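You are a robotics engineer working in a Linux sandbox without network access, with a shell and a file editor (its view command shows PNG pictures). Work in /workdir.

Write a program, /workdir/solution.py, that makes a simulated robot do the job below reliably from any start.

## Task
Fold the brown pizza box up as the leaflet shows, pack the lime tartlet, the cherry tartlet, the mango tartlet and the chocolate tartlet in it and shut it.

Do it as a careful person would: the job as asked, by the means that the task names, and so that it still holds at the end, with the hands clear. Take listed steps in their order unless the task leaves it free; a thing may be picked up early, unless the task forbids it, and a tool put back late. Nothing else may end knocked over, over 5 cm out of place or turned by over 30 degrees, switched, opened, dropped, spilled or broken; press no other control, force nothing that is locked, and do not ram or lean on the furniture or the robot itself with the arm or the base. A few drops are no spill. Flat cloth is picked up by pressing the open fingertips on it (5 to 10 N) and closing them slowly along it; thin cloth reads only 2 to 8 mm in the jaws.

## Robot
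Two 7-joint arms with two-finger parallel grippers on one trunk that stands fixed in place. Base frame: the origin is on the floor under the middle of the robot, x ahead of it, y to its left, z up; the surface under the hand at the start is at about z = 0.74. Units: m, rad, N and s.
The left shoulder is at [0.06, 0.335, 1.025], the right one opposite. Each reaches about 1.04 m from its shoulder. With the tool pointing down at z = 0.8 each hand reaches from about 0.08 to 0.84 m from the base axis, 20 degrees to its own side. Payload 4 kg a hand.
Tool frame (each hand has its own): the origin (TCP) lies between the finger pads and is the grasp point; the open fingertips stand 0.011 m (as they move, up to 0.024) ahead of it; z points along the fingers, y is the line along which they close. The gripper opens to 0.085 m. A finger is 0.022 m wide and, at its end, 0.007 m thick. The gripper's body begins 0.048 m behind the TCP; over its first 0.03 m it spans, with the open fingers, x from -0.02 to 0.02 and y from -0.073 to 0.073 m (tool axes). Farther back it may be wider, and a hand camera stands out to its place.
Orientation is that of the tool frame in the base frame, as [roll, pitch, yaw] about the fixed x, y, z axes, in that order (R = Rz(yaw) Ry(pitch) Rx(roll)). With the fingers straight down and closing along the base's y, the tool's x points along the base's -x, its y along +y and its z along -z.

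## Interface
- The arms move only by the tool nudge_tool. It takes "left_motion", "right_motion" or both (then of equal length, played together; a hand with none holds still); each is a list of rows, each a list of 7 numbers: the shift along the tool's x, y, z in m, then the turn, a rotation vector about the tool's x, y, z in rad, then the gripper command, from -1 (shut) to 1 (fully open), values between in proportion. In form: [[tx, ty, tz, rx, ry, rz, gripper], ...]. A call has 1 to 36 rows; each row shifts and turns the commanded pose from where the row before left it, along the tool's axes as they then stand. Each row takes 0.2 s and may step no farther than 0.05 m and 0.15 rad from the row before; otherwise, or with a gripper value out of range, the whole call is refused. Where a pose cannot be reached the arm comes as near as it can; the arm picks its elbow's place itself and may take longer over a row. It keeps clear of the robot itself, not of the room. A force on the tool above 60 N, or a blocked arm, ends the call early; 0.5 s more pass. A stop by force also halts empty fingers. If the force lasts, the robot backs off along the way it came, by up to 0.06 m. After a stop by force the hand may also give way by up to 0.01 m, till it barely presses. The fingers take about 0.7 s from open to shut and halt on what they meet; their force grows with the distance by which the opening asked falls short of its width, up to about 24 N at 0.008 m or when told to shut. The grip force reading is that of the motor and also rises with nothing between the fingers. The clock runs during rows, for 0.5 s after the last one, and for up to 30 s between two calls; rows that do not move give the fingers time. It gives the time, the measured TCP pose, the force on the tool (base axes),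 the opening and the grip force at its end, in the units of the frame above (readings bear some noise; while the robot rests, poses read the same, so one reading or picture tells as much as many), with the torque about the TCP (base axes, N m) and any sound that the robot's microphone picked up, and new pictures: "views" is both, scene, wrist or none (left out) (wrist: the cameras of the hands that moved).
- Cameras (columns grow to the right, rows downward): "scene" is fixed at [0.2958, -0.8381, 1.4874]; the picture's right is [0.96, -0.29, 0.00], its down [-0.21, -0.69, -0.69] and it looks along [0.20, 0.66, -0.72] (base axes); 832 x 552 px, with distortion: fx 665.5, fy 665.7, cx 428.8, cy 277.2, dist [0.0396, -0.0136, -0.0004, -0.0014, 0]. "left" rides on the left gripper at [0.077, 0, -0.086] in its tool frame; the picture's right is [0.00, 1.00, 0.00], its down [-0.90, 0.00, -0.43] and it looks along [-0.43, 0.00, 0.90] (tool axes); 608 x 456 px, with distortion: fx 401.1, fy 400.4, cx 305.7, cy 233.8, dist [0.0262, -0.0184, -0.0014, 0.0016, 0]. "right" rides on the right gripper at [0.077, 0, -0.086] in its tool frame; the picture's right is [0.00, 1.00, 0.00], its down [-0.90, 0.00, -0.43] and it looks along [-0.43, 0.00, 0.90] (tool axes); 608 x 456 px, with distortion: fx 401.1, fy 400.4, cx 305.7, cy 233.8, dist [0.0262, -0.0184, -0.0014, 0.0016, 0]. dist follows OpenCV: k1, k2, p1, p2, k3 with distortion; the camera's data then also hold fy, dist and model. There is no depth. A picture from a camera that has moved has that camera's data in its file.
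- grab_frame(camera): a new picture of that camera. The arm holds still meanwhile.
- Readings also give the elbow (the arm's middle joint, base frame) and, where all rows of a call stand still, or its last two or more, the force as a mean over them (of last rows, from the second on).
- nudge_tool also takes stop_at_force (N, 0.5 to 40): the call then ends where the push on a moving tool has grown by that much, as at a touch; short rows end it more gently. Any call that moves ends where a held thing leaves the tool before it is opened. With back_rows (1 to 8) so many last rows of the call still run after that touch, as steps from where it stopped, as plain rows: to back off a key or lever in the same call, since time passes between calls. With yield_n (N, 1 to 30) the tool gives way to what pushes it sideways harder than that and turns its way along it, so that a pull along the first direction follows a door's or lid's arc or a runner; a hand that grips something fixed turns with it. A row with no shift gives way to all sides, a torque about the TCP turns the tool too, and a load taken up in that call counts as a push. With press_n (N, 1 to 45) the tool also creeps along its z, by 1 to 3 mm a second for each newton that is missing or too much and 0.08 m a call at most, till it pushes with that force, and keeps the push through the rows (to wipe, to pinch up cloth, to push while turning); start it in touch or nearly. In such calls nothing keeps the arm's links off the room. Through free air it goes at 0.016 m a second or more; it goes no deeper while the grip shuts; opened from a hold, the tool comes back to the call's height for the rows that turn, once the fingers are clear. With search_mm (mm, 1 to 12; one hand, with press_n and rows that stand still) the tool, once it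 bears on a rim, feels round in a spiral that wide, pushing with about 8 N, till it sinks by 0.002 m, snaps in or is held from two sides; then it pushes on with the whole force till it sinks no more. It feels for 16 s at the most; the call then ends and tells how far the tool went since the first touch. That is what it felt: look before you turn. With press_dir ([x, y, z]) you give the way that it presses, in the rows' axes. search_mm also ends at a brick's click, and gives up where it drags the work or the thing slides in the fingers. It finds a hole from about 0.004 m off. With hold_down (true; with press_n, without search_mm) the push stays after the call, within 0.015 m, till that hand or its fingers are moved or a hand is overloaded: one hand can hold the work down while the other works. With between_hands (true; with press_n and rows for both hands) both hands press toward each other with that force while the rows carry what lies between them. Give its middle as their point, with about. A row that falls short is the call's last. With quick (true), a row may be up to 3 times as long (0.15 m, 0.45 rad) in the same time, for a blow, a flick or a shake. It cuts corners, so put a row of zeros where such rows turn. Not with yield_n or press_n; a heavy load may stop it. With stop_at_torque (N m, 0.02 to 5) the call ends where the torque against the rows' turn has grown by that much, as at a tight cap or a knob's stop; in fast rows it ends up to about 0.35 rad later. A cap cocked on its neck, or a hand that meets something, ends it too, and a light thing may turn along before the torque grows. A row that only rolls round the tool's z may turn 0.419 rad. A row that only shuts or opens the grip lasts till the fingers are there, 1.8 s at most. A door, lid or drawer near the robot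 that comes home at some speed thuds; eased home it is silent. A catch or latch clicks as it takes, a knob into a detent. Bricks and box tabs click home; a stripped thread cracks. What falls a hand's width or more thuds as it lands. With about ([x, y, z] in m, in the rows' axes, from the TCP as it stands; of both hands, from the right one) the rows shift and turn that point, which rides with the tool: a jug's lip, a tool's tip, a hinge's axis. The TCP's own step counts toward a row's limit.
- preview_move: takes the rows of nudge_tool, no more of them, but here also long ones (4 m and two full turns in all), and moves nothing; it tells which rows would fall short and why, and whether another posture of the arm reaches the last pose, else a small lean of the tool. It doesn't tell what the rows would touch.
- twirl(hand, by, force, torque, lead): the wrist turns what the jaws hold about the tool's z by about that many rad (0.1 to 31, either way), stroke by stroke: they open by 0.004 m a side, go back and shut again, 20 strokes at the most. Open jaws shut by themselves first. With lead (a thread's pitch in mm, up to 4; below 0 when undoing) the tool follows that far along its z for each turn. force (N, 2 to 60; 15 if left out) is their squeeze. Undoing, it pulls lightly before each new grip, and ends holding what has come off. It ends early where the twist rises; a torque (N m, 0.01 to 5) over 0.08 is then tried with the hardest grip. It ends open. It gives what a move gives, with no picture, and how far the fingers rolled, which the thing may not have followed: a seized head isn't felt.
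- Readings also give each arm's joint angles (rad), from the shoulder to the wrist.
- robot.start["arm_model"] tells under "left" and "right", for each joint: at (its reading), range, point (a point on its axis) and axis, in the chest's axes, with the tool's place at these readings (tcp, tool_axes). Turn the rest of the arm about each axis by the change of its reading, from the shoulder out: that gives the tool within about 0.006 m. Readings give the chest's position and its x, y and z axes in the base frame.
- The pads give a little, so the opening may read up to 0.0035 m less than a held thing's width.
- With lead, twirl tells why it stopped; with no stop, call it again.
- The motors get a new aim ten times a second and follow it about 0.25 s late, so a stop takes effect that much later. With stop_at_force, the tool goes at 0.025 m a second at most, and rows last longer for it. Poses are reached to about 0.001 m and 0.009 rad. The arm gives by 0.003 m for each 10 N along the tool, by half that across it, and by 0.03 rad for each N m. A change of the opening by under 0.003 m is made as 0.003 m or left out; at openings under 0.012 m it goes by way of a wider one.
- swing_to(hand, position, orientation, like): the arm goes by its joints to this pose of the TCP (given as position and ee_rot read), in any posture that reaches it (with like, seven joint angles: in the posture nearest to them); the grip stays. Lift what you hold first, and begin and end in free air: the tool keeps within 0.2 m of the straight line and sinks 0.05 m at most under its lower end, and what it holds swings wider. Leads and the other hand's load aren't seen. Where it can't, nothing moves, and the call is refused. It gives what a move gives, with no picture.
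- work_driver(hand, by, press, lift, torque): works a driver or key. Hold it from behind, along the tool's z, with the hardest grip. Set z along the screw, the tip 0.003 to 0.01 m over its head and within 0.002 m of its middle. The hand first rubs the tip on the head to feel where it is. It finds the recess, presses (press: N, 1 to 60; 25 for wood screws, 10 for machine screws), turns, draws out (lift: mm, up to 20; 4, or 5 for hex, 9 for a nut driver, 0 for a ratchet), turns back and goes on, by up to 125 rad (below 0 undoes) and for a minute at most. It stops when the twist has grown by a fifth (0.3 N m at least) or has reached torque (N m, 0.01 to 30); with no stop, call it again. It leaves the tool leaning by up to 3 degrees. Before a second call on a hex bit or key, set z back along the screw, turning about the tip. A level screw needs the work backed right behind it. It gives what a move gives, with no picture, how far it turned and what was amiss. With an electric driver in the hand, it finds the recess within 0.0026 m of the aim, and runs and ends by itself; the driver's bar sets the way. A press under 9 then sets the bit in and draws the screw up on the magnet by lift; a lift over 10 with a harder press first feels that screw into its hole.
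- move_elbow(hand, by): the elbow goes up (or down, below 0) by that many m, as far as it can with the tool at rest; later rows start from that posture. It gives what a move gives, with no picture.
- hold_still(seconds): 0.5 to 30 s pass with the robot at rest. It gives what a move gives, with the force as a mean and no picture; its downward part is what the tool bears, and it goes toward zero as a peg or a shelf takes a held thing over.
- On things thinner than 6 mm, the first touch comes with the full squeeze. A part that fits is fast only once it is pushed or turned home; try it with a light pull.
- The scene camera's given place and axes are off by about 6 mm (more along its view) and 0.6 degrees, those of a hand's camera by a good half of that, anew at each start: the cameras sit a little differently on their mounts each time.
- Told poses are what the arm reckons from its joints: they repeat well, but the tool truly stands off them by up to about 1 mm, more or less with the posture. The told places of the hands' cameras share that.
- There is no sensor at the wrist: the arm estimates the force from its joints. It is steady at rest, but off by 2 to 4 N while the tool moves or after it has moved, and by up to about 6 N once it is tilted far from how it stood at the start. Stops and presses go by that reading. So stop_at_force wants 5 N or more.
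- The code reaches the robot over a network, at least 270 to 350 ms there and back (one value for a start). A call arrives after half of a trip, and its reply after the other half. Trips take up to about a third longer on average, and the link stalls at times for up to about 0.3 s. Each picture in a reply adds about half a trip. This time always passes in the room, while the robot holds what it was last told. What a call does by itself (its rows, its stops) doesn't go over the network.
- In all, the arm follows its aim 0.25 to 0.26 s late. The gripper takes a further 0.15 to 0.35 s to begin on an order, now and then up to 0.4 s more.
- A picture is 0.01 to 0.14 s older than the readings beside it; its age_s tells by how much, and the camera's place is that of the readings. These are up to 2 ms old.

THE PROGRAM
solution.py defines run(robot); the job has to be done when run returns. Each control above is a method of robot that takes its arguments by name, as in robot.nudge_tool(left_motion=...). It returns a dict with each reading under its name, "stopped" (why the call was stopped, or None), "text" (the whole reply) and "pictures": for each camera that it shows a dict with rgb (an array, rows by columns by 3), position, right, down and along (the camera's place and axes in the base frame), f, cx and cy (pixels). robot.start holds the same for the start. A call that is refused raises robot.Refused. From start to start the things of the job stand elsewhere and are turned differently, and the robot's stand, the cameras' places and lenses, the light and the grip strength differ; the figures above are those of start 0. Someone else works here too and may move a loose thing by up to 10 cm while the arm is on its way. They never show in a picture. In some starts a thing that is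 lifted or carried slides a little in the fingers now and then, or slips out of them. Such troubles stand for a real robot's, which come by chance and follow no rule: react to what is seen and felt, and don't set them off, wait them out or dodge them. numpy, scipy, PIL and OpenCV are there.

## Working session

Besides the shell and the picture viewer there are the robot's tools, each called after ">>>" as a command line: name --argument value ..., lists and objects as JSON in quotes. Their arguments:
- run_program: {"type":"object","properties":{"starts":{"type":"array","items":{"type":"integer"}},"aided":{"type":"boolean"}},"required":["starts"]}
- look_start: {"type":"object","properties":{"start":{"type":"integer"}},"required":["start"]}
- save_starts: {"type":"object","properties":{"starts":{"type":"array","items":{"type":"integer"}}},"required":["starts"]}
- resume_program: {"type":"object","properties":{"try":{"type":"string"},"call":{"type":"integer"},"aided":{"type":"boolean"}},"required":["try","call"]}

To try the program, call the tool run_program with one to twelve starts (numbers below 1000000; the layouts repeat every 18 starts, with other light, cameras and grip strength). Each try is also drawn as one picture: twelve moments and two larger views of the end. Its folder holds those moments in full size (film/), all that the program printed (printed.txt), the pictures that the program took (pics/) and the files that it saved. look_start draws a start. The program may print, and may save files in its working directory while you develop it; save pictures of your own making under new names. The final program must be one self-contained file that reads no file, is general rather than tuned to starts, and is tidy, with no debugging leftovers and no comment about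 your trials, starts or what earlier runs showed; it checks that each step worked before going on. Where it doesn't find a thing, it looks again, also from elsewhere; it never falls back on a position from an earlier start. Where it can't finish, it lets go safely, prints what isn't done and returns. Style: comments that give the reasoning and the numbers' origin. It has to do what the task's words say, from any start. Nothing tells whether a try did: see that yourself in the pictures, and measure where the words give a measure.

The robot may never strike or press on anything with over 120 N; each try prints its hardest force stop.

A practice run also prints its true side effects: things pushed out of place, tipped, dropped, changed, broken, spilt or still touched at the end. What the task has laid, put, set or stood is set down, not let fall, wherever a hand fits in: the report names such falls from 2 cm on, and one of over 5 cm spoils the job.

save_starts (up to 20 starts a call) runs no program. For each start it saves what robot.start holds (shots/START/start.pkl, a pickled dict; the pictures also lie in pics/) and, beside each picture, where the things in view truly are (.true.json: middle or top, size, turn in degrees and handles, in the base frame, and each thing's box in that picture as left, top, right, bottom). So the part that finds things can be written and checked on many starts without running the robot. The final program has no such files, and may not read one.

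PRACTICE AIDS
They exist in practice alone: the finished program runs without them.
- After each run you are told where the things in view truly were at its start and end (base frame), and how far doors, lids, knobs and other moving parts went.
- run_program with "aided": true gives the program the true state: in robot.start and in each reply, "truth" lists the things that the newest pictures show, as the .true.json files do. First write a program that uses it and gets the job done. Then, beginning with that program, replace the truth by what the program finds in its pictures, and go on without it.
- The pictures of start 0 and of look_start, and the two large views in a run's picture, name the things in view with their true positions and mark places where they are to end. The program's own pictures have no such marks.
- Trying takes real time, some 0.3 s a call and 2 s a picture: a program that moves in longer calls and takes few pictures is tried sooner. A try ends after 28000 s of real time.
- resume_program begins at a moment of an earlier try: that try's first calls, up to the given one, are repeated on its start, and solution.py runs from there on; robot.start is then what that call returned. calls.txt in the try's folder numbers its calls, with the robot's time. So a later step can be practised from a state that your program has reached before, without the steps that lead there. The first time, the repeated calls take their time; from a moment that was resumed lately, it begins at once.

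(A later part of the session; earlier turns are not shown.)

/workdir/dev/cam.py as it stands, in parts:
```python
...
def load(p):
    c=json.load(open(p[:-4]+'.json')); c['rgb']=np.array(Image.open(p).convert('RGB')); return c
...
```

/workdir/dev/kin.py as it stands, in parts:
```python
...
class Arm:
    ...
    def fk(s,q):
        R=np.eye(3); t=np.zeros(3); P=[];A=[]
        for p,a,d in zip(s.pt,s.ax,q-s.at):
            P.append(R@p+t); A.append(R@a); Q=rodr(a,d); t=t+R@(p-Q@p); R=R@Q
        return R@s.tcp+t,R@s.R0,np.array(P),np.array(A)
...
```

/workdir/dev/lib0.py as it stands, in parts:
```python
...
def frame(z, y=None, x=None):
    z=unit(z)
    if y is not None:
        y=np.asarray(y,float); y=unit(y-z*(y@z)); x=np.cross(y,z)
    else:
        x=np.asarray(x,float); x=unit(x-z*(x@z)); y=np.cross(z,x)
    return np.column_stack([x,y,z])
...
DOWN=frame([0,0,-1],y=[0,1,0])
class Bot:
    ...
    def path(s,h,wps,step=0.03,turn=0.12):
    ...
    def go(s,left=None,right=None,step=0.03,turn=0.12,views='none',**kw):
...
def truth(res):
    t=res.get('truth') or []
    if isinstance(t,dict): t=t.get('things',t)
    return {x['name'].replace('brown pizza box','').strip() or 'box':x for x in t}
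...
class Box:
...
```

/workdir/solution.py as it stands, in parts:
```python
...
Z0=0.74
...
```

```bash
cd /workdir; ls runs/*/log.jsonl; cat > dev/fitc.py <<'E'
import sys,json,glob,pickle,numpy as np
sys.path.insert(0,'dev')
from kin import *
from scipy.optimize import nnls
np.set_printoptions(precision=4,suppress=True,linewidth=160)
A=[];y=[];info=[]
for f in sorted(glob.glob('runs/*/log.jsonl')):
    st=int(f.split('start')[1].split('/')[0])
    try: S=pickle.load(open(f'shots/{st}/start.pkl','rb'))
    except Exception: continue
    arms={h:Arm(S,h) for h in('left','right')}
    for ln in open(f):
        d=json.loads(ln)
        if d['stopped']: continue
        for h in arms:
            F=np.array(d[h+'_ft_force']);M=np.array(d[h+'_moment'])
            if np.linalg.norm(F)<6: continue
            c,C,P,Ax=arms[h].fk(np.array(d[h+'_joint angles']))
            J=np.vstack([np.cross(Ax,c-P).T,Ax.T]); tau=J.T@np.r_[F,M]
            R=Rot.from_euler('xyz',d[h+'_ee_rot']).as_matrix()
            e=np.r_[np.array(d[h+'_position'])-d['cmd'][h][0],Rot.from_matrix(R@np.array(d['cmd'][h][1]).T).as_rotvec()]
            if np.linalg.norm(e[:3])<0.002: continue
            W=np.array([1,1,1,.3,.3,.3])
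            A.append(W[:,None]*J*tau);y.append(W*e);info.append((f,h,F,e))
A=np.array(A);y=np.array(y);print(A.shape)
c,_=nnls(A.reshape(-1,7),y.ravel());print('c',c,'k',1/np.maximum(c,1e-9))
r=(A@c-y)*1000;print('rms',np.sqrt((r**2).mean(0)))
G=np.array([[1,1,1,1,0,0,0],[0,0,0,0,1,1,1]]).T
c2,_=nnls(A.reshape(-1,7)@G,y.ravel());print(c2,1/c2); r2=(A@(G@c2)-y)*1000;print('rms',np.sqrt((r2**2).mean(0)))
for i in range(0,len(y),max(1,len(y)//14)): print(info[i][0][5:8],info[i][1],info[i][2],(y[i]*1000).round(1),r2[i].round(1))
E
python3 dev/fitc.py
```

```text
runs/018_start1/log.jsonl
(37, 6, 7)
c [0.0006 0.002  0.0011 0.0011 0.0025 0.     0.    ] k [1.5647e+03 5.0538e+02 9.3599e+02 9.1886e+02 4.0738e+02 1.0000e+09 1.0000e+09]
rms [0.5657 0.3046 0.9582 0.2438 0.9762 1.0987]
[0.0016 0.    ] [626.7175      inf]
rms [1.5298 0.5494 1.8078 0.2106 1.2276 1.8122]
018 left [ 6.9 -1.8 14.8] [ 7.8 -4.8 15.6 -5.4 -5.4 -1.2] [ 1.8  0.6 -2.  -0.1 -1.2  2.5]
018 right [-9.3 -2.1  4.1] [-4.4 -0.4  1.  -0.8  2.6  1.2] [-0.6 -0.5 -2.2 -0.1 -0.4  1. ]
018 right [-8.5 -1.6 -0.5] [-4.3 -0.4 -0.4 -0.9  3.5  0.9] [-1.1 -0.9 -1.6 -0.3 -0.7  1.1]
018 right [-8.2 -1.7 -0.4] [-4.3 -0.4 -1.2 -0.9  3.5  0.9] [-0.9 -0.9 -0.8 -0.3 -0.8  1. ]
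018 right [-7.6 -1.  -1.4] [-4.3 -0.5 -1.6 -0.9  3.5  0.9] [-0.7 -0.5 -0.4 -0.1 -0.8  1. ]
018 left [ 6.9 -1.8 14.6] [ 7.6 -4.6 15.6 -5.3 -5.7 -0.6] [ 2.   0.5 -2.2 -0.  -0.8  1.9]
018 left [ 6.7 -1.7 14.9] [ 7.7 -4.6 15.6 -5.3 -5.4 -0.6] [ 1.9  0.4 -2.1 -0.1 -1.1  1.8]
018 left [ 6.9 -1.8 14.9] [ 7.7 -4.6 15.6 -5.3 -5.4 -0.6] [ 2.   0.4 -2.  -0.1 -1.2  1.9]
018 left [ 6.8 -1.6 14.8] [ 7.7 -4.6 15.6 -5.3 -5.4 -0.6] [ 1.9  0.6 -2.2 -0.  -1.1  1.9]
018 left [ 6.4 -1.6 15. ] [ 7.7 -4.5 15.6 -5.3 -5.4 -0.6] [ 1.7  0.3 -2.1 -0.  -1.1  1.8]
018 right [-13.9  -1.7   6.3] [-7.1 -0.8  0.9 -1.   4.7  1.5] [-0.4  0.3 -2.5 -0.  -1.5  2.1]
018 right [-12.5  -0.7  -1.1] [-7.  -0.8 -1.7 -1.1  5.6  1.5] [-0.9 -0.2 -1.1 -0.3 -1.5  1.7]
018 right [-11.9  -0.3  -2.4] [-7.1 -0.6 -2.6 -1.1  5.6  1.5] [-0.6 -0.4 -0.3 -0.2 -1.5  1.6]
018 right [-10.9   0.7  -2.3] [-7.  -0.7 -2.6 -1.1  5.6  1.5] [-0.4  0.3 -0.1 -0.  -1.8  1.7]
018 left [ 7.1 -1.3 14.8] [ 7.8 -4.3 15.6 -5.3 -5.7 -0.6] [ 2.2  0.6 -2.2  0.  -0.9  2.1]
018 left [ 7.  -1.2 14.9] [ 8.  -4.6 15.7 -5.3 -5.7 -0.6] [ 2.   0.9 -2.3  0.  -0.9  2.1]
018 left [ 7.  -1.2 14.8] [ 8.  -4.6 15.7 -5.3 -5.7 -0.6] [ 1.9  0.9 -2.3  0.1 -0.8  2.1]
018 left [ 7.4 -1.3 14.7] [ 8.4 -4.5 15.7 -5.3 -5.7 -0.6] [ 1.8  1.  -2.2  0.  -1.   2.2]
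018 left [ 7.3 -1.1 15. ] [ 8.5 -4.4 15.7 -5.3 -5.7 -0.6] [ 1.7  0.9 -2.1  0.  -1.   2.2]/workdir/dev/fitc.py:29: RuntimeWarning: divide by zero encountered in divide
  c2,_=nnls(A.reshape(-1,7)@G,y.ravel());print(c2,1/c2); r2=(A@(G@c2)-y)*1000;print('rms',np.sqrt((r2**2).mean(0)))
```

```bash
cd /workdir; cat > dev/e7.py <<'E'
def run(robot):
    b=Bot(robot); B=Box(truth(robot.start)); TIP=0.0238
    def pose(tip,z,x):
        R=frame(z,x=x); return np.asarray(tip)-R[:,2]*TIP,R
    def trial(h,tip,z,x):
        p,R=pose(tip,z,x); lift=0.011*abs(R[2,0])+0.005*abs(R[2,1]); p=p+[0,0,lift]
        b.go(**{h:[(p+[0,0,0.1],R,0.0),(p+[0,0,0.01],)]})
        for d in [(0,0,-10),(0,0,-20),(-10,0,-20),(-10,8,-20),(0,8,-20),(0,-8,-20),(-10,-8,-20),(-5,0,-8)]:
            b.go(**{h:[(p+np.array(d)/1000,),(None,),(None,)]},step=0.005)
        b.go(**{h:[(p+[0,0,0.1],)]})
    b.go(left=[([0.45,0.35,1.0],)])
    trial('right',[0.42,-0.45,0.74],[0,0,-1],[-1,0,0])
    trial('right',[0.55,-0.33,0.74],[0,0.4,-1],[-1,0,0])
    trial('right',[0.5,-0.1,0.7425],[0.4,0,-1],[-1,0,0])
    trial('right',[0.6,-0.1,0.7425],[-0.4,0.2,-1],[-1,0,0])
    b.go(right=[([0.45,-0.35,1.0],DOWN)])
    trial('left',[0.5,0.1,0.7425],[0,0,-1],[-1,0,0])
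    trial('left',[0.5,-0.1,0.7425],[0,-0.4,-1],[0,-1,0])
    trial('left',[0.5,-0.1,0.7425],[-0.4,0,-1],[1,0,0])
    trial('left',[0.63,-0.1,0.7425],[0,0,-1],[1,0,0])
E
cat dev/lib0.py dev/e7.py > solution.py
```

```text
(no output)
```

>>> run_program --starts '[1]' --aided true

```text
start 1: the program ran to its end; ended at 168 s after 82 calls; force stops 0; side effects: none; picture: runs/019_start1/film.png
truly, at the start (base frame, m): brown pizza box middle [0.507, -0.097, 0.741], turned 6.0 degrees; lime tartlet middle [0.431, 0.328, 0.755], turned 153.0 degrees; brown pizza box inside top [0.507, -0.095, 0.743], turned 6.0 degrees; cherry tartlet middle [0.34, -0.35, 0.755], turned 63.0 degrees; mango tartlet middle [0.617, 0.35, 0.755], turned -73.0 degrees; chocolate tartlet middle [0.653, -0.421, 0.755], turned 80.0 degrees; brown pizza box front wall middle [0.52, -0.215, 0.741], turned to -0.0 degrees (shut 90.0, open 0.0); brown pizza box wall top middle [0.522, -0.239, 0.741], turned to 0.0 degrees (shut 90.0, open 0.0); brown pizza box inner wall middle [0.525, -0.264, 0.741], turned to 0.0 degrees (shut 90.0, open 0.0); brown pizza box left front ear middle [0.407, -0.228, 0.741], turned to -0.0 degrees (shut 90.0, open 0.0); brown pizza box right front ear middle [0.632, -0.205, 0.741], turned to -0.0 degrees (shut 90.0, open 0.0); brown pizza box left side middle [0.395, -0.109, 0.741], turned to 0.0 degrees (shut 90.0, open 0.0); brown pizza box right side middle [0.62, -0.085, 0.741], turned to 0.0 degrees (shut 90.0, open 0.0); brown pizza box lid middle [0.483, 0.133, 0.741], turned to 0.0 degrees (shut 90.0, open 0.0); brown pizza box left lid wing middle [0.38, 0.125, 0.741], turned to 0.0 degrees (shut 90.0, open 0.0); brown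 pizza box lid flap middle [0.472, 0.241, 0.741], turned to 0.0 degrees (shut 90.0, open 0.0)
truly, at the end (base frame, m): brown pizza box middle [0.496, -0.109, 0.742], turned 6.0 degrees; lime tartlet middle [0.431, 0.328, 0.755], turned 153.0 degrees; brown pizza box inside top [0.496, -0.107, 0.743], turned 6.0 degrees; cherry tartlet middle [0.34, -0.35, 0.755], turned 63.0 degrees; mango tartlet middle [0.617, 0.35, 0.755], turned -73.0 degrees; chocolate tartlet middle [0.653, -0.421, 0.755], turned 80.0 degrees; brown pizza box right side middle [0.609, -0.098, 0.742], turned to -0.0 degrees (shut 90.0, open 0.0); brown pizza box right front ear middle [0.62, -0.218, 0.742], turned to 0.4 degrees (shut 90.0, open 0.0); brown pizza box right back ear middle [0.597, 0.019, 0.742], turned to 1.2 degrees (shut 90.0, open 0.0); box leaflet middle [0.819, -0.1, 0.873], turned -81.0 degrees; brown pizza box front wall middle [0.508, -0.227, 0.742], turned to 0.1 degrees (shut 90.0, open 0.0); brown pizza box back wall middle [0.485, 0.009, 0.742], turned to -0.0 degrees (shut 90.0, open 0.0); brown pizza box wall top middle [0.51, -0.251, 0.742], turned to -0.0 degrees (shut 90.0, open 0.0); brown pizza box inner wall middle [0.513, -0.276, 0.742], turned to -0.0 degrees (shut 90.0, open 0.0); brown pizza box right lid wing middle [0.577, 0.134, 0.742], turned to 0.3 degrees (shut 90.0, open 0.0); brown pizza box left side middle [0.384, -0.12, 0.742], turned to 0.2 degrees (shut 90.0, open 0.0)
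truly, parts that move: brown pizza box front wall turns from 90 (shut) to 0 (open) degrees: -0 at the start, -0 to 0.2 on the way, 0.1 at the end; brown pizza box wall top turns from 90 (shut) to 0 (open) degrees: 0 at the start, 0 to 0 on the way, -0 at the end; brown pizza box inner wall turns from 90 (shut) to 0 (open) degrees: 0 at the start, 0 to 0 on the way, -0 at the end; brown pizza box left front ear turns from 90 (shut) to 0 (open) degrees: -0 at the start, -0 to 0.2 on the way, 0.2 at the end; brown pizza box right front ear turns from 90 (shut) to 0 (open) degrees: -0 at the start, -0 to 0.5 on the way, 0.4 at the end; brown pizza box left side turns from 90 (shut) to 0 (open) degrees: 0 at the start, 0 to 0.2 on the way, 0.2 at the end; brown pizza box right side turns from 90 (shut) to 0 (open) degrees: 0 at the start, -0.2 to 0.2 on the way, -0 at the end; brown pizza box lid turns from 90 (shut) to 0 (open) degrees: 0 at the start, 0 to 0.1 on the way, 0 at the end
```

```bash
cd /workdir; python3 dev/fitc.py 2>/dev/null
```

```text
(101, 6, 7)
c [0.0009 0.0019 0.0012 0.0003 0.0034 0.0034 0.    ] k [1.0751e+03 5.2270e+02 8.4022e+02 3.5131e+03 2.9083e+02 2.9048e+02 1.0000e+09]
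rms [2.5367 1.7274 3.2773 1.4799 2.7536 1.266 ]
[0.0015 0.0023] [689.5116 441.3661]
rms [2.9365 1.7583 4.6024 1.3543 2.5472 1.2569]
018 left [ 6.9 -1.8 14.8] [ 7.8 -4.8 15.6 -5.4 -5.4 -1.2] [ 2.3  0.2 -3.2 -0.4 -1.8  2.3]
018 left [ 6.8 -1.8 14.8] [ 7.7 -4.7 15.6 -5.3 -5.4 -0.6] [ 2.3  0.1 -3.3 -0.3 -1.8  1.7]
018 left [ 6.9 -1.8 14.9] [ 7.7 -4.6 15.6 -5.3 -5.4 -0.6] [ 2.4  0.  -3.2 -0.3 -1.8  1.7]
018 left [ 6.9 -1.5 14.8] [ 7.7 -4.5 15.6 -5.3 -5.4 -0.6] [ 2.4  0.2 -3.3 -0.2 -1.8  1.8]
018 left [ 7.1 -1.3 14.8] [ 7.8 -4.3 15.6 -5.3 -5.7 -0.6] [ 2.6  0.3 -3.4 -0.2 -1.6  1.9]
018 right [-13.2  -0.3  -3.4] [-7.7 -0.9 -3.3 -1.2  6.2  1.8] [-1.2 -0.4  0.3 -0.5 -0.9 -0.1]
019 right [-9.9 13.4 49.7] [ 0.1  7.2 19.8  2.6  0.   2. ] [  3.7  -1.3 -12.5  -2.9  -3.8   1. ]
019 right [-11.6 -11.9  40.6] [-0.1 -7.8 19.3 -3.3  0.  -0.8] [ 3.5  2.7 -9.1  0.6 -3.6 -1. ]
019 right [  3.3 -12.3  38.5] [ 9.1 -7.2 19.9 -2.4 -8.8 -4.2] [ 6.8  1.  -4.9  1.9 -3.  -1.2]
019 right [ 7.4 -1.2 25.7] [10.   0.1 18.9  2.  -7.7 -2.1] [-0.1  1.5 -2.8  1.7 -0.6 -1. ]
019 left [-9.7  5.9 35.4] [-0.4  0.3 19.6  0.1 -1.2  0.2] [ 3.2 -1.5 -9.4 -0.7 -2.8 -0.3]
019 left [-2.7  3.3 15. ] [-0.7 -0.6  9.4 -1.  -0.1 -0.9] [ 2.9 -2.5 -2.  -1.4 -2.5  0.8]
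019 left [ 2.9 -3.7  8.1] [ 2.9 -2.6  7.6 -3.2 -2.9 -0.4] [ 1.7 -2.2 -0.3 -0.3 -1.3  0.6]
019 left [ 8.5  3.7 24.4] [11.1  1.  19.3 -1.8 -8.9  0.7] [ 0.8 -1.4 -2.8 -2.6  0.4  1.4]
019 left [-5.   8.5 22.5] [ 3.2  2.1 19.3 -0.5 -2.7 -0. ] [ 3.  -1.6 -3.8 -1.7 -2.1  0.9]
```

```bash
cd /workdir; cat > dev/fitc2.py <<'E'
import sys,json,glob,pickle,numpy as np
sys.path.insert(0,'dev')
from kin import *
from scipy.optimize import nnls
np.set_printoptions(precision=1,suppress=True,linewidth=160)
S=pickle.load(open('shots/1/start.pkl','rb')); arms={h:Arm(S,h) for h in('left','right')}
A=[];y=[];I=[]
for i,ln in enumerate(open('runs/019_start1/log.jsonl')):
    d=json.loads(ln)
    for h in arms:
        F=np.array(d[h+'_ft_force']);M=np.array(d[h+'_moment'])
        if np.linalg.norm(F)<6: continue
        c,C,P,Ax=arms[h].fk(np.array(d[h+'_joint angles']))
        J=np.vstack([np.cross(Ax,c-P).T,Ax.T]); tau=J.T@np.r_[F,M]
        R=Rot.from_euler('xyz',d[h+'_ee_rot']).as_matrix()
        e=np.r_[np.array(d[h+'_position'])-d['cmd'][h][0],Rot.from_matrix(R@np.array(d['cmd'][h][1]).T).as_rotvec()]
        if i<22: print(i,h[0],F,M.round(2).tolist(),e[:3]*1000,np.degrees(e[3:]),'tau',tau)
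        W=np.array([1,1,1,.3,.3,.3]); A.append(np.c_[W[:,None]*J*tau,W[:,None]*J*np.tanh(tau/0.7)]);y.append(W*e);I.append((i,h))
A=np.array(A);y=np.array(y)
c=np.linalg.lstsq(A.reshape(-1,14),y.ravel(),rcond=None)[0]; print((c*1000).round(2).tolist()); r=(A@c-y)*1000; print(np.sqrt((r**2).mean(0)))
c=nnls(A[:,:,:7].reshape(-1,7),y.ravel())[0]; print((c*1000).round(2).tolist()); r=(A[:,:,:7]@c-y)*1000; print(np.sqrt((r**2).mean(0)))
E
python3 dev/fitc2.py
```

```text
2 r [-4.4 -1.  25. ] [0.08, 0.22, 0.04] [ 0.1 -0.5  9.9] [-0.2 -0.   0.2] tau [-0.9 -7.6 -2.  -0.5 -0.3  1.5  0. ]
3 r [-8.8 -0.4 49.1] [0.09, 0.37, 0.03] [ 0.1 -0.4 19.8] [-0.4 -0.   0.2] tau [ -1.2 -14.7  -4.4  -0.8  -0.9   2.7   0. ]
4 r [ 5.7 -0.3 44.9] [0.06, 0.45, 0.02] [ 9.8 -0.4 19.9] [-0.4 -0.7  0.3] tau [  0.6 -15.8  -6.9  -7.9   0.5  -1.2   0. ]
5 r [  8.  -13.1  43.1] [-0.3, 0.5, 0.11] [ 9.8 -8.  19.9] [-1.4 -0.9  0.2] tau [ -3.6 -18.4  -1.7 -11.5   3.    0.8   0.1]
6 r [ -9.1 -10.2  48.8] [-0.26, 0.32, 0.13] [ 0.1 -8.1 19.8] [-1.2 -0.   0.2] tau [ -4.6 -16.7  -0.2  -2.6   1.    4.6   0.1]
7 r [-9.9 13.4 49.7] [0.37, 0.22, -0.18] [ 0.1  7.2 19.8] [0.5 0.  0.4] tau [  3.5 -11.8  -9.9   2.5  -3.5   0.5  -0.2]
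8 r [ 4.7 11.2 45.9] [0.32, 0.27, -0.17] [ 9.9  7.2 19.9] [ 0.5 -0.7  0.5] tau [  4.4 -13.5 -11.6  -5.1  -1.7  -3.1  -0.2]
9 r [ 2.9 -1.4 18.3] [-0.01, -0.04, -0.03] [ 4.9 -0.6  7.9] [-0.2 -0.5  0.1] tau [-0.2 -6.9 -2.5 -4.   0.5 -0.6 -0. ]
12 r [-4.2 -1.8 20.4] [0.17, 0.43, 0.04] [ 0.  -0.1  9.4] [0.1 0.1 0.1] tau [-0.9 -6.4 -4.9 -0.3 -1.9  1.1 -0.1]
13 r [-9.2 -2.9 38.5] [0.23, 0.57, 0.02] [ 0.  -0.1 19.2] [0.2 0.  0.1] tau [ -1.5 -12.   -9.3  -0.1  -3.7   2.1  -0.2]
14 r [ 6.  -0.3 34.9] [0.11, 0.34, 0.17] [ 9.6 -0.2 19.3] [ 0.2 -1.   0.1] tau [  0.1 -13.2 -11.9  -6.6  -2.5  -2.8   0. ]
15 r [  4.9 -10.9  35.7] [-0.19, 0.53, 0.27] [ 9.6 -7.8 19.3] [-0.6 -0.9 -0.1] tau [ -5.  -15.4  -7.4  -8.5  -0.2  -1.2   0.1]
16 r [-11.6 -11.9  40.6] [-0.12, 0.53, 0.05] [-0.1 -7.8 19.3] [-0.6  0.  -0.1] tau [ -5.9 -14.3  -5.7  -1.3  -1.7   3.6  -0.1]
17 r [-8.7  8.  38.8] [0.41, 0.42, -0.05] [ 0.   7.5 19.1] [1.1 0.  0.3] tau [  3.8 -10.  -13.9   2.3  -6.2   0.9  -0.2]
18 r [ 6.9  9.3 34.4] [0.39, 0.26, 0.06] [ 9.6  7.4 19.2] [ 1.1 -1.   0.2] tau [  4.7 -11.  -15.9  -4.6  -4.7  -4.   -0.1]
19 r [ 4.1 -0.9 13.7] [0.06, 0.13, 0.07] [ 4.8 -0.2  7.4] [ 0.  -0.5 -0.1] tau [-0.3 -5.6 -4.6 -3.6 -0.7 -1.5  0. ]
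[1.15, 1.87, 1.23, 0.47, 4.03, 2.66, 148.27, -0.24, 1.72, -0.12, -4.3, -1.97, 2.3, -106.72]
[2.9 2.  3.8 1.8 3.1 1. ]
[1.02, 1.92, 1.23, 0.0, 3.31, 3.6, 1.23]
[2.9 2.  3.9 1.8 3.1 1. ]
```

```bash
cd /workdir; cat > dev/fitc2.py <<'E'
import sys,json,glob,pickle,numpy as np
sys.path.insert(0,'dev')
from kin import *
from scipy.optimize import nnls
np.set_printoptions(precision=1,suppress=True,linewidth=160)
S=pickle.load(open('shots/1/start.pkl','rb')); arms={h:Arm(S,h) for h in('left','right')}
A=[];y=[];I=[]
for f in ('runs/019_start1/log.jsonl','runs/018_start1/log.jsonl'):
  for i,ln in enumerate(open(f)):
    d=json.loads(ln)
    for h in arms:
        F=np.array(d[h+'_ft_force']);M=np.array(d[h+'_moment'])
        if np.linalg.norm(F)<6 or ('018' in f and i%6): continue
        c,C,P,Ax=arms[h].fk(np.array(d[h+'_joint angles']))
        J=np.vstack([np.cross(Ax,c-P).T,Ax.T]); tau=J.T@np.r_[F,M]
        R=Rot.from_euler('xyz',d[h+'_ee_rot']).as_matrix()
        e=np.r_[np.array(d[h+'_position'])-d['cmd'][h][0],Rot.from_matrix(R@np.array(d['cmd'][h][1]).T).as_rotvec()]
        z=R[:,2]; Z=np.zeros(3)
        W=np.array([1,1,1,.3,.3,.3]); A.append(W[:,None]*np.c_[J*tau,np.r_[z*(z@F),Z],np.r_[F-z*(z@F),Z],np.r_[Z,M]]);y.append(W*e);I.append((i,h))
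A=np.array(A);y=np.array(y)
c=nnls(A.reshape(-1,10),y.ravel())[0]; print((c*1000).round(3).tolist()); r=(A@c-y)*1000; print(np.sqrt((r**2).mean(0)))
G=np.zeros((10,4)); G[:4,0]=1;G[4:7,1]=1;G[7,2]=1;G[8,3]=1
c=nnls(A.reshape(-1,10)@G,y.ravel())[0]; print((c*1000).round(3).tolist()); r=(A@G@c-y)*1000; print(np.sqrt((r**2).mean(0)))
E
python3 dev/fitc2.py
```

```text
[0.89, 1.066, 1.068, 0.969, 1.9, 2.0, 0.0, 0.296, 0.144, 13.305]
[1.  0.7 1.1 1.1 1.1 0.8]
[0.996, 2.43, 0.311, 0.114]
[0.9 0.8 1.2 1.2 1.7 0.9]
```

```bash
cd /workdir
cat > dev/lib1.py <<'E'
import numpy as np, cv2, json
from scipy.spatial.transform import Rotation as Rot
np.set_printoptions(precision=1, suppress=True, linewidth=160)
A=lambda *v: np.array(v,float)
def unit(v):
    v=np.asarray(v,float); return v/np.linalg.norm(v)
def frame(z, x):
    z=unit(z); x=np.asarray(x,float); x=unit(x-z*(x@z))
    return np.column_stack([x,np.cross(z,x),z])
def rot(axis,deg): return Rot.from_rotvec(unit(axis)*np.radians(deg)).as_matrix()
sind=lambda a: np.sin(np.radians(a)); cosd=lambda a: np.cos(np.radians(a))
X,Y,Z=np.eye(3)
DOWN=frame(-Z,-X); Z0=0.74
def tip_ahead(gap): return np.interp(gap,[0,12,25,40,55.6,71,85],[23.8,24.4,23.8,22.3,19.8,15.8,10.7])
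def rodr(a,t):
    K=np.array([[0,-a[2],a[1]],[a[2],0,-a[0]],[-a[1],a[0],0]]); return np.eye(3)+np.sin(t)*K+(1-np.cos(t))*K@K
class Arm:
    def __init__(s,start,h):
        m=start['arm_model'][h]; s.at=np.array(m['at']); s.lim=np.array(m['range'])
        C=np.array(start['chest position']); s.pt=np.array(m['point'])+C; s.ax=np.array(m['axis']); s.ax/=np.linalg.norm(s.ax,axis=1)[:,None]
        s.tcp=np.array(m['tcp'])+C; s.R0=Rot.from_matrix(np.array(m['tool_axes']).T).as_matrix()
    def fk(s,q):
        R=np.eye(3); t=np.zeros(3); P=[];AX=[]
        for p,a,d in zip(s.pt,s.ax,q-s.at):
            P.append(R@p+t); AX.append(R@a); Q=rodr(a,d); t=t+R@(p-Q@p); R=R@Q
        return R@s.tcp+t,R@s.R0,np.array(P),np.array(AX)
    def give(s,q,F,at=0.024):
        c,R,P,AX=s.fk(np.array(q)); J=np.vstack([np.cross(AX,c-P).T,AX.T]); z=R[:,2]; M=np.cross(z*at,F)
        e=J@(np.array([1,1,1,1,2,2,2])*1e-3*(J.T@np.r_[F,M]))
        return e[:3]+0.00015*(F+z*(z@F)), e[3:]+0.015*M
class W:
    """tip (box mm), z dir, camera dir, gap mm, force exerted (box axes)"""
    def __init__(s,tip=None,z=None,x=None,gap=None,f=None,n=None): s.tip,s.z,s.x,s.gap,s.f,s.n=tip,z,x,gap,f,n
class Bot:
    def __init__(s,robot,B=None):
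        s.r=robot; s.last=robot.start; s.cmd={}; s.g={}; s.w={}; s.calls=0
        s.arm={h:Arm(robot.start,h) for h in ('left','right')} if 'arm_model' in robot.start else {h:Arm(ARMS,h) for h in ('left','right')}
        s.B=B
        for h in ('left','right'):
            s.cmd[h]=s.pose(h); s.g[h]=s.last[h+'_finger_gap']*1000
            if s.g[h]<2: s.g[h]=0
    def pose(s,h):
        return np.array(s.last[h+'_position']), Rot.from_euler('xyz',s.last[h+'_ee_rot']).as_matrix()
    def tip(s,h):
        p,R=s.pose(h); return s.B.inv(p+R[:,2]*tip_ahead(s.last[h+'_finger_gap']*1000)/1000)
    def force(s,h): return -s.B.R.T@np.array(s.last[h+'_ft_force'])
    def path(s,h,wps,step,turn):
        p,R=s.cmd[h]; g=s.g[h]; out=[]; B=s.B
        tip,Q0,f=s.w.get(h) or (B.inv(p+R[:,2]*tip_ahead(g)/1000),B.R.T@R,None)
        for w in wps:
            if w.gap is not None: g=w.gap
            if w.tip is not None: tip=np.asarray(w.tip,float); f=None
            if w.z is not None or w.x is not None: Q0=frame(w.z if w.z is not None else Q0[:,2],w.x if w.x is not None else Q0[:,0])
            if w.f is not None: f=w.f
            Q=B.R@Q0; q=B(*tip)-Q[:,2]*tip_ahead(g)/1000
            if f is not None:
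                dp,dr=s.arm[h].give(s.last[h+'_joint angles'],B.R@np.asarray(f,float)); q=q+dp; Q=Rot.from_rotvec(dr).as_matrix()@Q
            rv=Rot.from_matrix(R.T@Q).as_rotvec()
            n=max(w.n or 1,int(np.ceil(max(np.linalg.norm(q-p)/step,np.linalg.norm(rv)/turn))))
            for i in range(1,n+1): out.append((p+(q-p)*i/n,R@Rot.from_rotvec(rv*i/n).as_matrix(),g))
            p,R=q,Q
        s.w[h]=(tip,Q0,f)
        return out
    def go(s,left=None,right=None,step=0.03,turn=0.13,views='none',**kw):
        P={h:s.path(h,w,step,turn) for h,w in (('left',left),('right',right)) if w is not None}
        n=max(len(v) for v in P.values())
        for h in P: P[h]+= [P[h][-1]]*(n-len(P[h]))
        for a in range(0,n,36):
            args={}
            for h in P:
                p,R=s.cmd[h]; rows=[]
                for q,Q,g in P[h][a:a+36]:
                    rows.append([*map(float,R.T@(q-p)),*map(float,Rot.from_matrix(R.T@Q).as_rotvec()),float(np.clip(g/42.5-1,-1,1))]); p,R=q,Q
                args[h+'_motion']=rows; s.cmd[h]=(p,R); s.g[h]=g
            if a+36>=n and views!='none': args['views']=views
            s.last=s.r.nudge_tool(**args,**kw); s.calls+=1
            for ln in s.last['text'].split('\n'):
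                if any(k in ln for k in('out of reach','sound','heard','clear of','click','itself')):
                    print('  !!',ln[:200])
                    for h in P:
                        if ln.startswith(h+' hand out'): s.cmd[h]=s.pose(h)
            if s.last['stopped'] or kw.get('press_n'):
                if s.last['stopped']: print('  STOP',s.last['stopped'][:70])
                for h in P: s.cmd[h]=s.pose(h); s.w.pop(h,None)
                if s.last['stopped']: break
        return s.last
    def look(s,cam='scene'):
        s.calls+=1; r=s.r.grab_frame(camera=cam); s.T=truth(r); return r
    def rep(s,tag='',cam='scene',keys=None,hands='lr'):
        o=f'[{s.calls}] {tag}'
        for h in ('left','right'):
            if h[0] in hands: o+=f" |{h[0]} {s.tip(h)} F{s.force(h)}"
        if cam:
            s.look(cam); T=s.T
            o+=' '+' '.join(f"{''.join(x[0] for x in k.split()) if ' ' in k else k}={v['now']}" for k,v in T.items() if 'now' in v and (abs(v['now'])>1.5 if keys is None else k in keys))
            if 'box' in T: o+=f" box{s.B.inv(T['box']['centre'])[:2]} {T['box']['yaw']}"
        print(o)
def truth(res):
    t=res.get('truth') or []
    if isinstance(t,dict): t=t.get('things',t)
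    return {x['name'].replace('brown pizza box','').strip() or 'box':x for x in t}
class Box:
    def __init__(s,T):
        s.c=np.array(T['box']['centre']); s.c[2]=Z0; s.R=rot(Z,T['box']['yaw'])
    def __call__(s,x,y,z): return s.c+s.R@np.array([x,y,z])/1000
    def inv(s,p): return s.R.T@(np.asarray(p)-s.c)*1000
E
cat > dev/e8.py <<'E'
def hold(b,h,at,lean,cam,f):
    z=unit(-Z-lean); R=frame(z,cam); up=11*abs(R[2,0])+5*abs(R[2,1])
    return [W(A(*at,100),z,cam,0),W(A(*at,2.6+up+8)),W(A(*at,2.6+up),n=2),W(f=f,n=3)]
def run(robot):
    b=Bot(robot,Box(truth(robot.start)))
    u=-X; H=A(-91.4,0,1.3); L=43.3
    def rad(t): return cosd(t)*u+sind(t)*Z
    def tan(t): return -sind(t)*u+cosd(t)*Z
    def corner(t): return H+L*rad(t)-1.3*tan(t)
    b.go(left=[W(A(10,100,200),-Z,Y,0)]+hold(b,'left',(0,0),0.35*X,X,None)[:2],right=[W(corner(0)+18*u+100*Z,-Z,-X,0),W(corner(0)+18*u+8*Z)])
    b.go(left=hold(b,'left',(0,0),0.35*X,X,A(-5,0,-25))[2:],right=[W(corner(0)+16*u,f=A(0,0,-2),n=3)]); b.rep('down')
    N=15
    b.go(right=[W(corner(0)+11*u,n=3,f=A(0,0,-2)),W(f=-N*u-2*Z,n=3)]); b.rep('bite')
    for ts in ([0,1,2,4,6,8,10],[13,16,20,24],[28,32,36,40,45]):
        b.go(right=[W(corner(t)+11*u,f=-N*rad(t)+min(6,1+0.4*t)*tan(t)) for t in ts]); b.rep(f'lift{ts[-1]}')
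    b.go(right=[W(corner(45)+25*u,n=3)]); b.rep('off')
    b.go(right=[W(corner(0)+20*u+8*Z,n=2)])
    for ts in ([30,35,40,45,50,55,60],[65,70,75,80,85,90]):
        b.go(right=[W(corner(t)+11*u-12*Z,f=6*tan(t)) for t in ts]); b.rep(f'push{ts[-1]}')
    b.go(right=[W(corner(60)+11*u-5*Z,n=4)]); b.rep('off')
    for top in (100,110,120):
        b.go(right=[W(H+34*rad(t)-1.3*tan(t)+11*u,f=7*tan(t)) for t in np.arange(75,top+1,5)]); b.rep(f'push{top}')
        b.go(right=[W(corner(70)+11*u-5*Z,n=4)]); b.rep('off')
    robot.hold_still(seconds=20); b.rep('20s')
E
cat dev/lib1.py dev/e8.py > solution.py
```

```text
(no output)
```

>>> run_program --starts '[1]' --aided true

```text
start 1: the program ran to its end; ended at 62 s after 34 calls; force stops 0; side effects: none; picture: runs/020_start1/film.png
truly, at the start (base frame, m): brown pizza box middle [0.507, -0.097, 0.741], turned 6.0 degrees; lime tartlet middle [0.431, 0.328, 0.755], turned 153.0 degrees; brown pizza box inside top [0.507, -0.095, 0.743], turned 6.0 degrees; cherry tartlet middle [0.34, -0.35, 0.755], turned 63.0 degrees; mango tartlet middle [0.617, 0.35, 0.755], turned -73.0 degrees; chocolate tartlet middle [0.653, -0.421, 0.755], turned 80.0 degrees; brown pizza box front wall middle [0.52, -0.215, 0.741], turned to -0.0 degrees (shut 90.0, open 0.0); brown pizza box wall top middle [0.522, -0.239, 0.741], turned to 0.0 degrees (shut 90.0, open 0.0); brown pizza box inner wall middle [0.525, -0.264, 0.741], turned to 0.0 degrees (shut 90.0, open 0.0); brown pizza box left front ear middle [0.407, -0.228, 0.741], turned to -0.0 degrees (shut 90.0, open 0.0); brown pizza box right front ear middle [0.632, -0.205, 0.741], turned to -0.0 degrees (shut 90.0, open 0.0); brown pizza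 box left side middle [0.395, -0.109, 0.741], turned to 0.0 degrees (shut 90.0, open 0.0); brown pizza box right side middle [0.62, -0.085, 0.741], turned to 0.0 degrees (shut 90.0, open 0.0); brown pizza box lid middle [0.483, 0.133, 0.741], turned to 0.0 degrees (shut 90.0, open 0.0); brown pizza box left lid wing middle [0.38, 0.125, 0.741], turned to 0.0 degrees (shut 90.0, open 0.0); brown pizza box lid flap middle [0.472, 0.241, 0.741], turned to 0.0 degrees (shut 90.0, open 0.0)
truly, at the end (base frame, m): brown pizza box middle [0.507, -0.097, 0.741], turned 6.0 degrees; lime tartlet middle [0.431, 0.328, 0.755], turned 153.0 degrees; brown pizza box inside top [0.507, -0.095, 0.743], turned 6.0 degrees; cherry tartlet middle [0.34, -0.35, 0.755], turned 63.0 degrees; mango tartlet middle [0.617, 0.35, 0.755], turned -73.0 degrees; chocolate tartlet middle [0.653, -0.421, 0.755], turned 80.0 degrees; brown pizza box left side middle [0.395, -0.109, 0.741], turned to 0.0 degrees (shut 90.0, open 0.0); brown pizza box left back ear middle [0.383, 0.008, 0.741], turned to 0.0 degrees (shut 90.0, open 0.0); brown pizza box left front ear middle [0.407, -0.228, 0.741], turned to -0.0 degrees (shut 90.0, open 0.0); brown pizza box front wall middle [0.52, -0.215, 0.741], turned to -0.0 degrees (shut 90.0, open 0.0); brown pizza box back wall middle [0.495, 0.021, 0.741], turned to -0.0 degrees (shut 90.0, open 0.0); brown pizza box wall top middle [0.522, -0.239, 0.741], turned to 0.0 degrees (shut 90.0, open 0.0); brown pizza box inner wall middle [0.525, -0.264, 0.741], turned to 0.0 degrees (shut 90.0, open 0.0); brown pizza box right side middle [0.62, -0.085, 0.741], turned to 0.0 degrees (shut 90.0, open 0.0); brown pizza box left lid wing middle [0.38, 0.125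, 0.741], turned to 0.0 degrees (shut 90.0, open 0.0); brown pizza box right back ear middle [0.607, 0.032, 0.741], turned to 0.0 degrees (shut 90.0, open 0.0)
truly, parts that move: brown pizza box front wall turns from 90 (shut) to 0 (open) degrees: -0 at the start, -0 to -0 on the way, -0 at the end; brown pizza box wall top turns from 90 (shut) to 0 (open) degrees: 0 at the start, 0 to 0 on the way, 0 at the end; brown pizza box inner wall turns from 90 (shut) to 0 (open) degrees: 0 at the start, 0 to 0 on the way, 0 at the end; brown pizza box left front ear turns from 90 (shut) to 0 (open) degrees: -0 at the start, -0 to -0 on the way, -0 at the end; brown pizza box right front ear turns from 90 (shut) to 0 (open) degrees: -0 at the start, -0 to -0 on the way, -0 at the end; brown pizza box left side turns from 90 (shut) to 0 (open) degrees: 0 at the start, 0 to 0 on the way, 0 at the end; brown pizza box right side turns from 90 (shut) to 0 (open) degrees: 0 at the start, 0 to 0 on the way, 0 at the end; brown pizza box lid turns from 90 (shut) to 0 (open) degrees: 0 at the start, 0 to 0 on the way, 0 at the end
  !! left hand out of reach, approached as far as the arm can: row 12 (row 12: joint 6, 7 at its end (1 is at the shoulder); short by 0.014 m and 0.105 rad)
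  !! left hand out of reach, approached as far as the arm can: row 1 (row 1: joint 6, 7 at its end (1 is at the shoulder); short by 0.015 m and 0.122 rad)
[2] down |l [  5.  109.9 206.4] F[-1.8  0.1  0.2] |r [-152.    -0.8    4.5] F[1.  1.  0.6]  box[0. 0.] 6.0
[4] bite |l [  5.  109.9 206.4] F[-2.   0.   0.3] |r [-137.1    0.7    6. ] F[-0.1  0.7  0.8]  box[0. 0.] 6.0
[6] lift10 |l [  5.  109.9 206.5] F[-1.8 -0.1  0.1] |r [-135.7    0.7   15.7] F[0.5 0.6 0.1]  box[0. 0.] 6.0
[8] lift24 |l [  5.  109.9 206.4] F[-1.9 -0.1  0.3] |r [-132.9    0.2   25.3] F[ 0.1 -0.1 -0.4]  box[0. 0.] 6.0
[10] lift45 |l [  5.  109.9 206.5] F[-1.7 -0.1  0.3] |r [-126.4   -0.4   35.4] F[1.3 0.5 0.6]  box[0. 0.] 6.0
[12] off |l [  4.9 110.  206.5] F[-1.6  0.1  0.4] |r [-149.3    0.1   36.2] F[-0.5  1.2  0.7]  box[0. 0.] 6.0
[15] push60 |l [  5.  109.9 206.5] F[-1.8 -0.   0.2] |r [-122.4    0.7   33.2] F[-0.4  0.3  1.2]  box[0. 0.] 6.0
[17] push90 |l [  5.  109.9 206.5] F[-1.7  0.1  0.3] |r [-100.9    0.7   38.2] F[ 1.1 -0.5 -0.3]  box[0. 0.] 6.0
[19] off |l [  5.  109.9 206.4] F[-1.9  0.1  0.3] |r [-126.4   -0.4   38.3] F[-0.3  1.3  0. ]  box[0. 0.] 6.0
[21] push100 |l [  5.  109.9 206.5] F[-1.9  0.1  0.1] |r [-94.4   0.2  40.5] F[0.1 1.4 0.4]  box[0. 0.] 6.0
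[23] off |l [  5.  109.9 206.4] F[-2.  -0.1  0.2] |r [-119.5    0.6   41.8] F[0.4 1.3 0.8]  box[0. 0.] 6.0
[25] push110 |l [  5.  109.9 206.5] F[-1.5  0.1  0.2] |r [-89.2  -0.2  38.9] F[-0.6  0.6  0.9]  box[0. 0.] 6.0
[27] off |l [  5.  109.9 206.4] F[-1.4  0.   0.1] |r [-119.5   -0.3   41.2] F[0.2 1.2 0.9]  box[0. 0.] 6.0
[29] push120 |l [  5.  109.9 206.5] F[-1.4  0.1  0. ] |r [-83.3  -0.4  35.6] F[0.2 0.2 0.4]  box[0. 0.] 6.0
[31] off |l [  5.  110.  206.4] F[-1.5 -0.   0.1] |r [-118.8   -0.5   41.1] F[-0.6  0.1  0.5]  box[0. 0.] 6.0
[32] 20s |l [  5.  110.  206.4] F[-1.5 -0.   0.1] |r [-118.8   -0.5   41.1] F[-0.6  0.1  0.5]  box[0. 0.] 6.0
```

```bash
cd /workdir; sed -i 's/W(A(10,100,200),-Z,Y,0)/W(A(10,100,200),-Z,-Y,0)/' dev/e8.py
python3 - <<'E'
s=open('/workdir/dev/lib1.py').read()
s=s.replace("""                        if ln.startswith(h+' hand out'): s.cmd[h]=s.pose(h)
""","""                        if ln.startswith(h+' hand out'): raise SystemExit
""")
s=s.replace("class W:","class Quit(Exception): pass\nclass W:").replace("raise SystemExit","raise Quit")
s+='''def run(robot):
    try: main(robot)
    except Quit: print('quit')
'''
open('/workdir/dev/lib1.py','w').write(s)
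E
sed -i 's/^def run(robot)/def main(robot)/' dev/e8.py; cat dev/lib1.py dev/e8.py > solution.py
```

```text
(no output)
```

>>> run_program --starts '[1]' --aided true

```text
start 1: the program ran to its end; ended at 66 s after 34 calls; force stops 0; side effects: pie box is still touched; picture: runs/021_start1/film.png
truly, at the start (base frame, m): brown pizza box middle [0.507, -0.097, 0.741], turned 6.0 degrees; lime tartlet middle [0.431, 0.328, 0.755], turned 153.0 degrees; brown pizza box inside top [0.507, -0.095, 0.743], turned 6.0 degrees; cherry tartlet middle [0.34, -0.35, 0.755], turned 63.0 degrees; mango tartlet middle [0.617, 0.35, 0.755], turned -73.0 degrees; chocolate tartlet middle [0.653, -0.421, 0.755], turned 80.0 degrees; brown pizza box front wall middle [0.52, -0.215, 0.741], turned to -0.0 degrees (shut 90.0, open 0.0); brown pizza box wall top middle [0.522, -0.239, 0.741], turned to 0.0 degrees (shut 90.0, open 0.0); brown pizza box inner wall middle [0.525, -0.264, 0.741], turned to 0.0 degrees (shut 90.0, open 0.0); brown pizza box left front ear middle [0.407, -0.228, 0.741], turned to -0.0 degrees (shut 90.0, open 0.0); brown pizza box right front ear middle [0.632, -0.205, 0.741], turned to -0.0 degrees (shut 90.0, open 0.0); brown pizza box left side middle [0.395, -0.109, 0.741], turned to 0.0 degrees (shut 90.0, open 0.0); brown pizza box right side middle [0.62, -0.085, 0.741], turned to 0.0 degrees (shut 90.0, open 0.0); brown pizza box lid middle [0.483, 0.133, 0.741], turned to 0.0 degrees (shut 90.0, open 0.0); brown pizza box left lid wing middle [0.38, 0.125, 0.741], turned to 0.0 degrees (shut 90.0, open 0.0); brown pizza box lid flap middle [0.472, 0.241, 0.741], turned to 0.0 degrees (shut 90.0, open 0.0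)
truly, at the end (base frame, m): brown pizza box middle [0.508, -0.097, 0.741], turned 6.0 degrees; lime tartlet middle [0.431, 0.328, 0.755], turned 153.0 degrees; brown pizza box inside top [0.508, -0.096, 0.743], turned 6.0 degrees; cherry tartlet middle [0.34, -0.35, 0.755], turned 63.0 degrees; mango tartlet middle [0.617, 0.35, 0.755], turned -73.0 degrees; chocolate tartlet middle [0.653, -0.421, 0.755], turned 80.0 degrees; brown pizza box left side middle [0.395, -0.109, 0.741], turned to 0.0 degrees (shut 90.0, open 0.0); brown pizza box right side middle [0.62, -0.086, 0.741], turned to 0.1 degrees (shut 90.0, open 0.0); brown pizza box back wall middle [0.496, 0.02, 0.741], turned to 0.1 degrees (shut 90.0, open 0.0); brown pizza box front wall middle [0.52, -0.215, 0.741], turned to 0.0 degrees (shut 90.0, open 0.0); brown pizza box left back ear middle [0.383, 0.008, 0.742], turned to 0.1 degrees (shut 90.0, open 0.0); brown pizza box left front ear middle [0.408, -0.229, 0.742], turned to 0.0 degrees (shut 90.0, open 0.0); brown pizza box wall top middle [0.523, -0.24, 0.742], turned to -0.0 degrees (shut 90.0, open 0.0); brown pizza box right back ear middle [0.608, 0.031, 0.742], turned to 0.1 degrees (shut 90.0, open 0.0); brown pizza box right front ear middle [0.633, -0.205, 0.742], turned to -0.0 degrees (shut 90.0, open 0.0); brown pizza box inner wall middle [0.525, -0.264, 0.742], turned to -0.0 degrees (shut 90.0, open 0.0)
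truly, parts that move: brown pizza box front wall turns from 90 (shut) to 0 (open) degrees: -0 at the start, -0 to -0 on the way, 0 at the end; brown pizza box wall top turns from 90 (shut) to 0 (open) degrees: 0 at the start, 0 to 0 on the way, -0 at the end; brown pizza box inner wall turns from 90 (shut) to 0 (open) degrees: 0 at the start, 0 to 0 on the way, -0 at the end; brown pizza box left front ear turns from 90 (shut) to 0 (open) degrees: -0 at the start, -0 to -0 on the way, 0 at the end; brown pizza box right front ear turns from 90 (shut) to 0 (open) degrees: -0 at the start, -0 to -0 on the way, -0 at the end; brown pizza box left side turns from 90 (shut) to 0 (open) degrees: 0 at the start, 0 to 8.3 on the way, 0 at the end; brown pizza box right side turns from 90 (shut) to 0 (open) degrees: 0 at the start, 0 to 0.1 on the way, 0.1 at the end; brown pizza box lid turns from 90 (shut) to 0 (open) degrees: 0 at the start, 0 to 0 on the way, 0 at the end
[2] down |l [-0.3  0.9  5.3] F[ -3.6  -2.  -23.8] |r [-151.4   -1.1   -0.1] F[ 1.1  1.9 -2.6]  box[0. 0.] 6.0
[4] bite |l [-0.3  0.9  5.3] F[ -4.2  -1.9 -23.5] |r [-145.2   -0.3   -0.1] F[15.   1.2 -4.7]  box[0. 0.] 6.0
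[6] lift10 |l [0.2 0.8 5.2] F[ -5.   -2.2 -23.5] |r [-144.    -0.3    6.3] F[14.5  1.   3.5] ls=8.3 box[ 1.  -0.1] 6.0
[8] lift24 |l [0.4 0.8 5.3] F[ -4.7  -2.3 -23.9] |r [-132.8    0.2   18.8] F[-0.1  0.4  0.9]  box[ 1.  -0.1] 6.0
[10] lift45 |l [0.4 0.8 5.3] F[ -4.7  -2.5 -23.6] |r [-125.3   -0.3   29.3] F[-0.1  1.1  0.8]  box[ 1.  -0.1] 6.0
[12] off |l [0.4 0.7 5.3] F[ -4.8  -2.5 -23.9] |r [-147.3   -0.6   30.3] F[ 0.1  0.3 -0.1]  box[ 1.  -0.1] 6.0
[15] push60 |l [0.3 0.7 5.3] F[ -4.6  -2.3 -23.6] |r [-121.4    0.6   27. ] F[0.9 1.3 1.1]  box[ 1.  -0.1] 6.0
[17] push90 |l [0.3 0.7 5.3] F[ -4.5  -2.4 -23.7] |r [-100.1    0.2   32.6] F[-0.   1.8  0.2]  box[ 1.  -0.1] 6.0
[19] off |l [0.3 0.7 5.3] F[ -4.6  -2.3 -23.7] |r [-125.4    0.2   32.8] F[-0.7  1.5 -0.3]  box[ 1.  -0.1] 6.0
[21] push100 |l [0.2 0.7 5.3] F[ -4.7  -2.4 -23.5] |r [-93.7   0.   34. ] F[ 0.   1.4 -1. ]  box[ 1.  -0.1] 6.0
[23] off |l [0.2 0.7 5.3] F[ -4.6  -2.5 -23.6] |r [-118.9    0.3   35.5] F[-0.3  0.2 -0.4]  box[ 1.  -0.1] 6.0
[25] push110 |l [0.2 0.7 5.3] F[ -4.5  -2.4 -24. ] |r [-87.6   0.2  32.5] F[1.  0.6 0.2]  box[ 1.  -0.1] 6.0
[27] off |l [0.2 0.7 5.3] F[ -4.4  -2.5 -23.7] |r [-118.6   -0.1   35.7] F[0.8 1.5 1.1]  box[ 1.  -0.1] 6.0
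[29] push120 |l [0.1 0.6 5.3] F[ -4.6  -2.3 -23.8] |r [-82.8   0.1  29.7] F[ 1.1  0.9 -1.4]  box[ 1.  -0.1] 6.0
[31] off |l [0.1 0.6 5.3] F[ -4.5  -2.5 -23.7] |r [-117.9   -0.3   36.1] F[-0.3  1.1  0.6]  box[ 1.  -0.1] 6.0
[32] 20s |l [0.1 0.6 5.3] F[ -4.5  -2.5 -23.7] |r [-117.9   -0.3   36.1] F[-0.3  1.1  0.6]  box[ 1.  -0.1] 6.0
```

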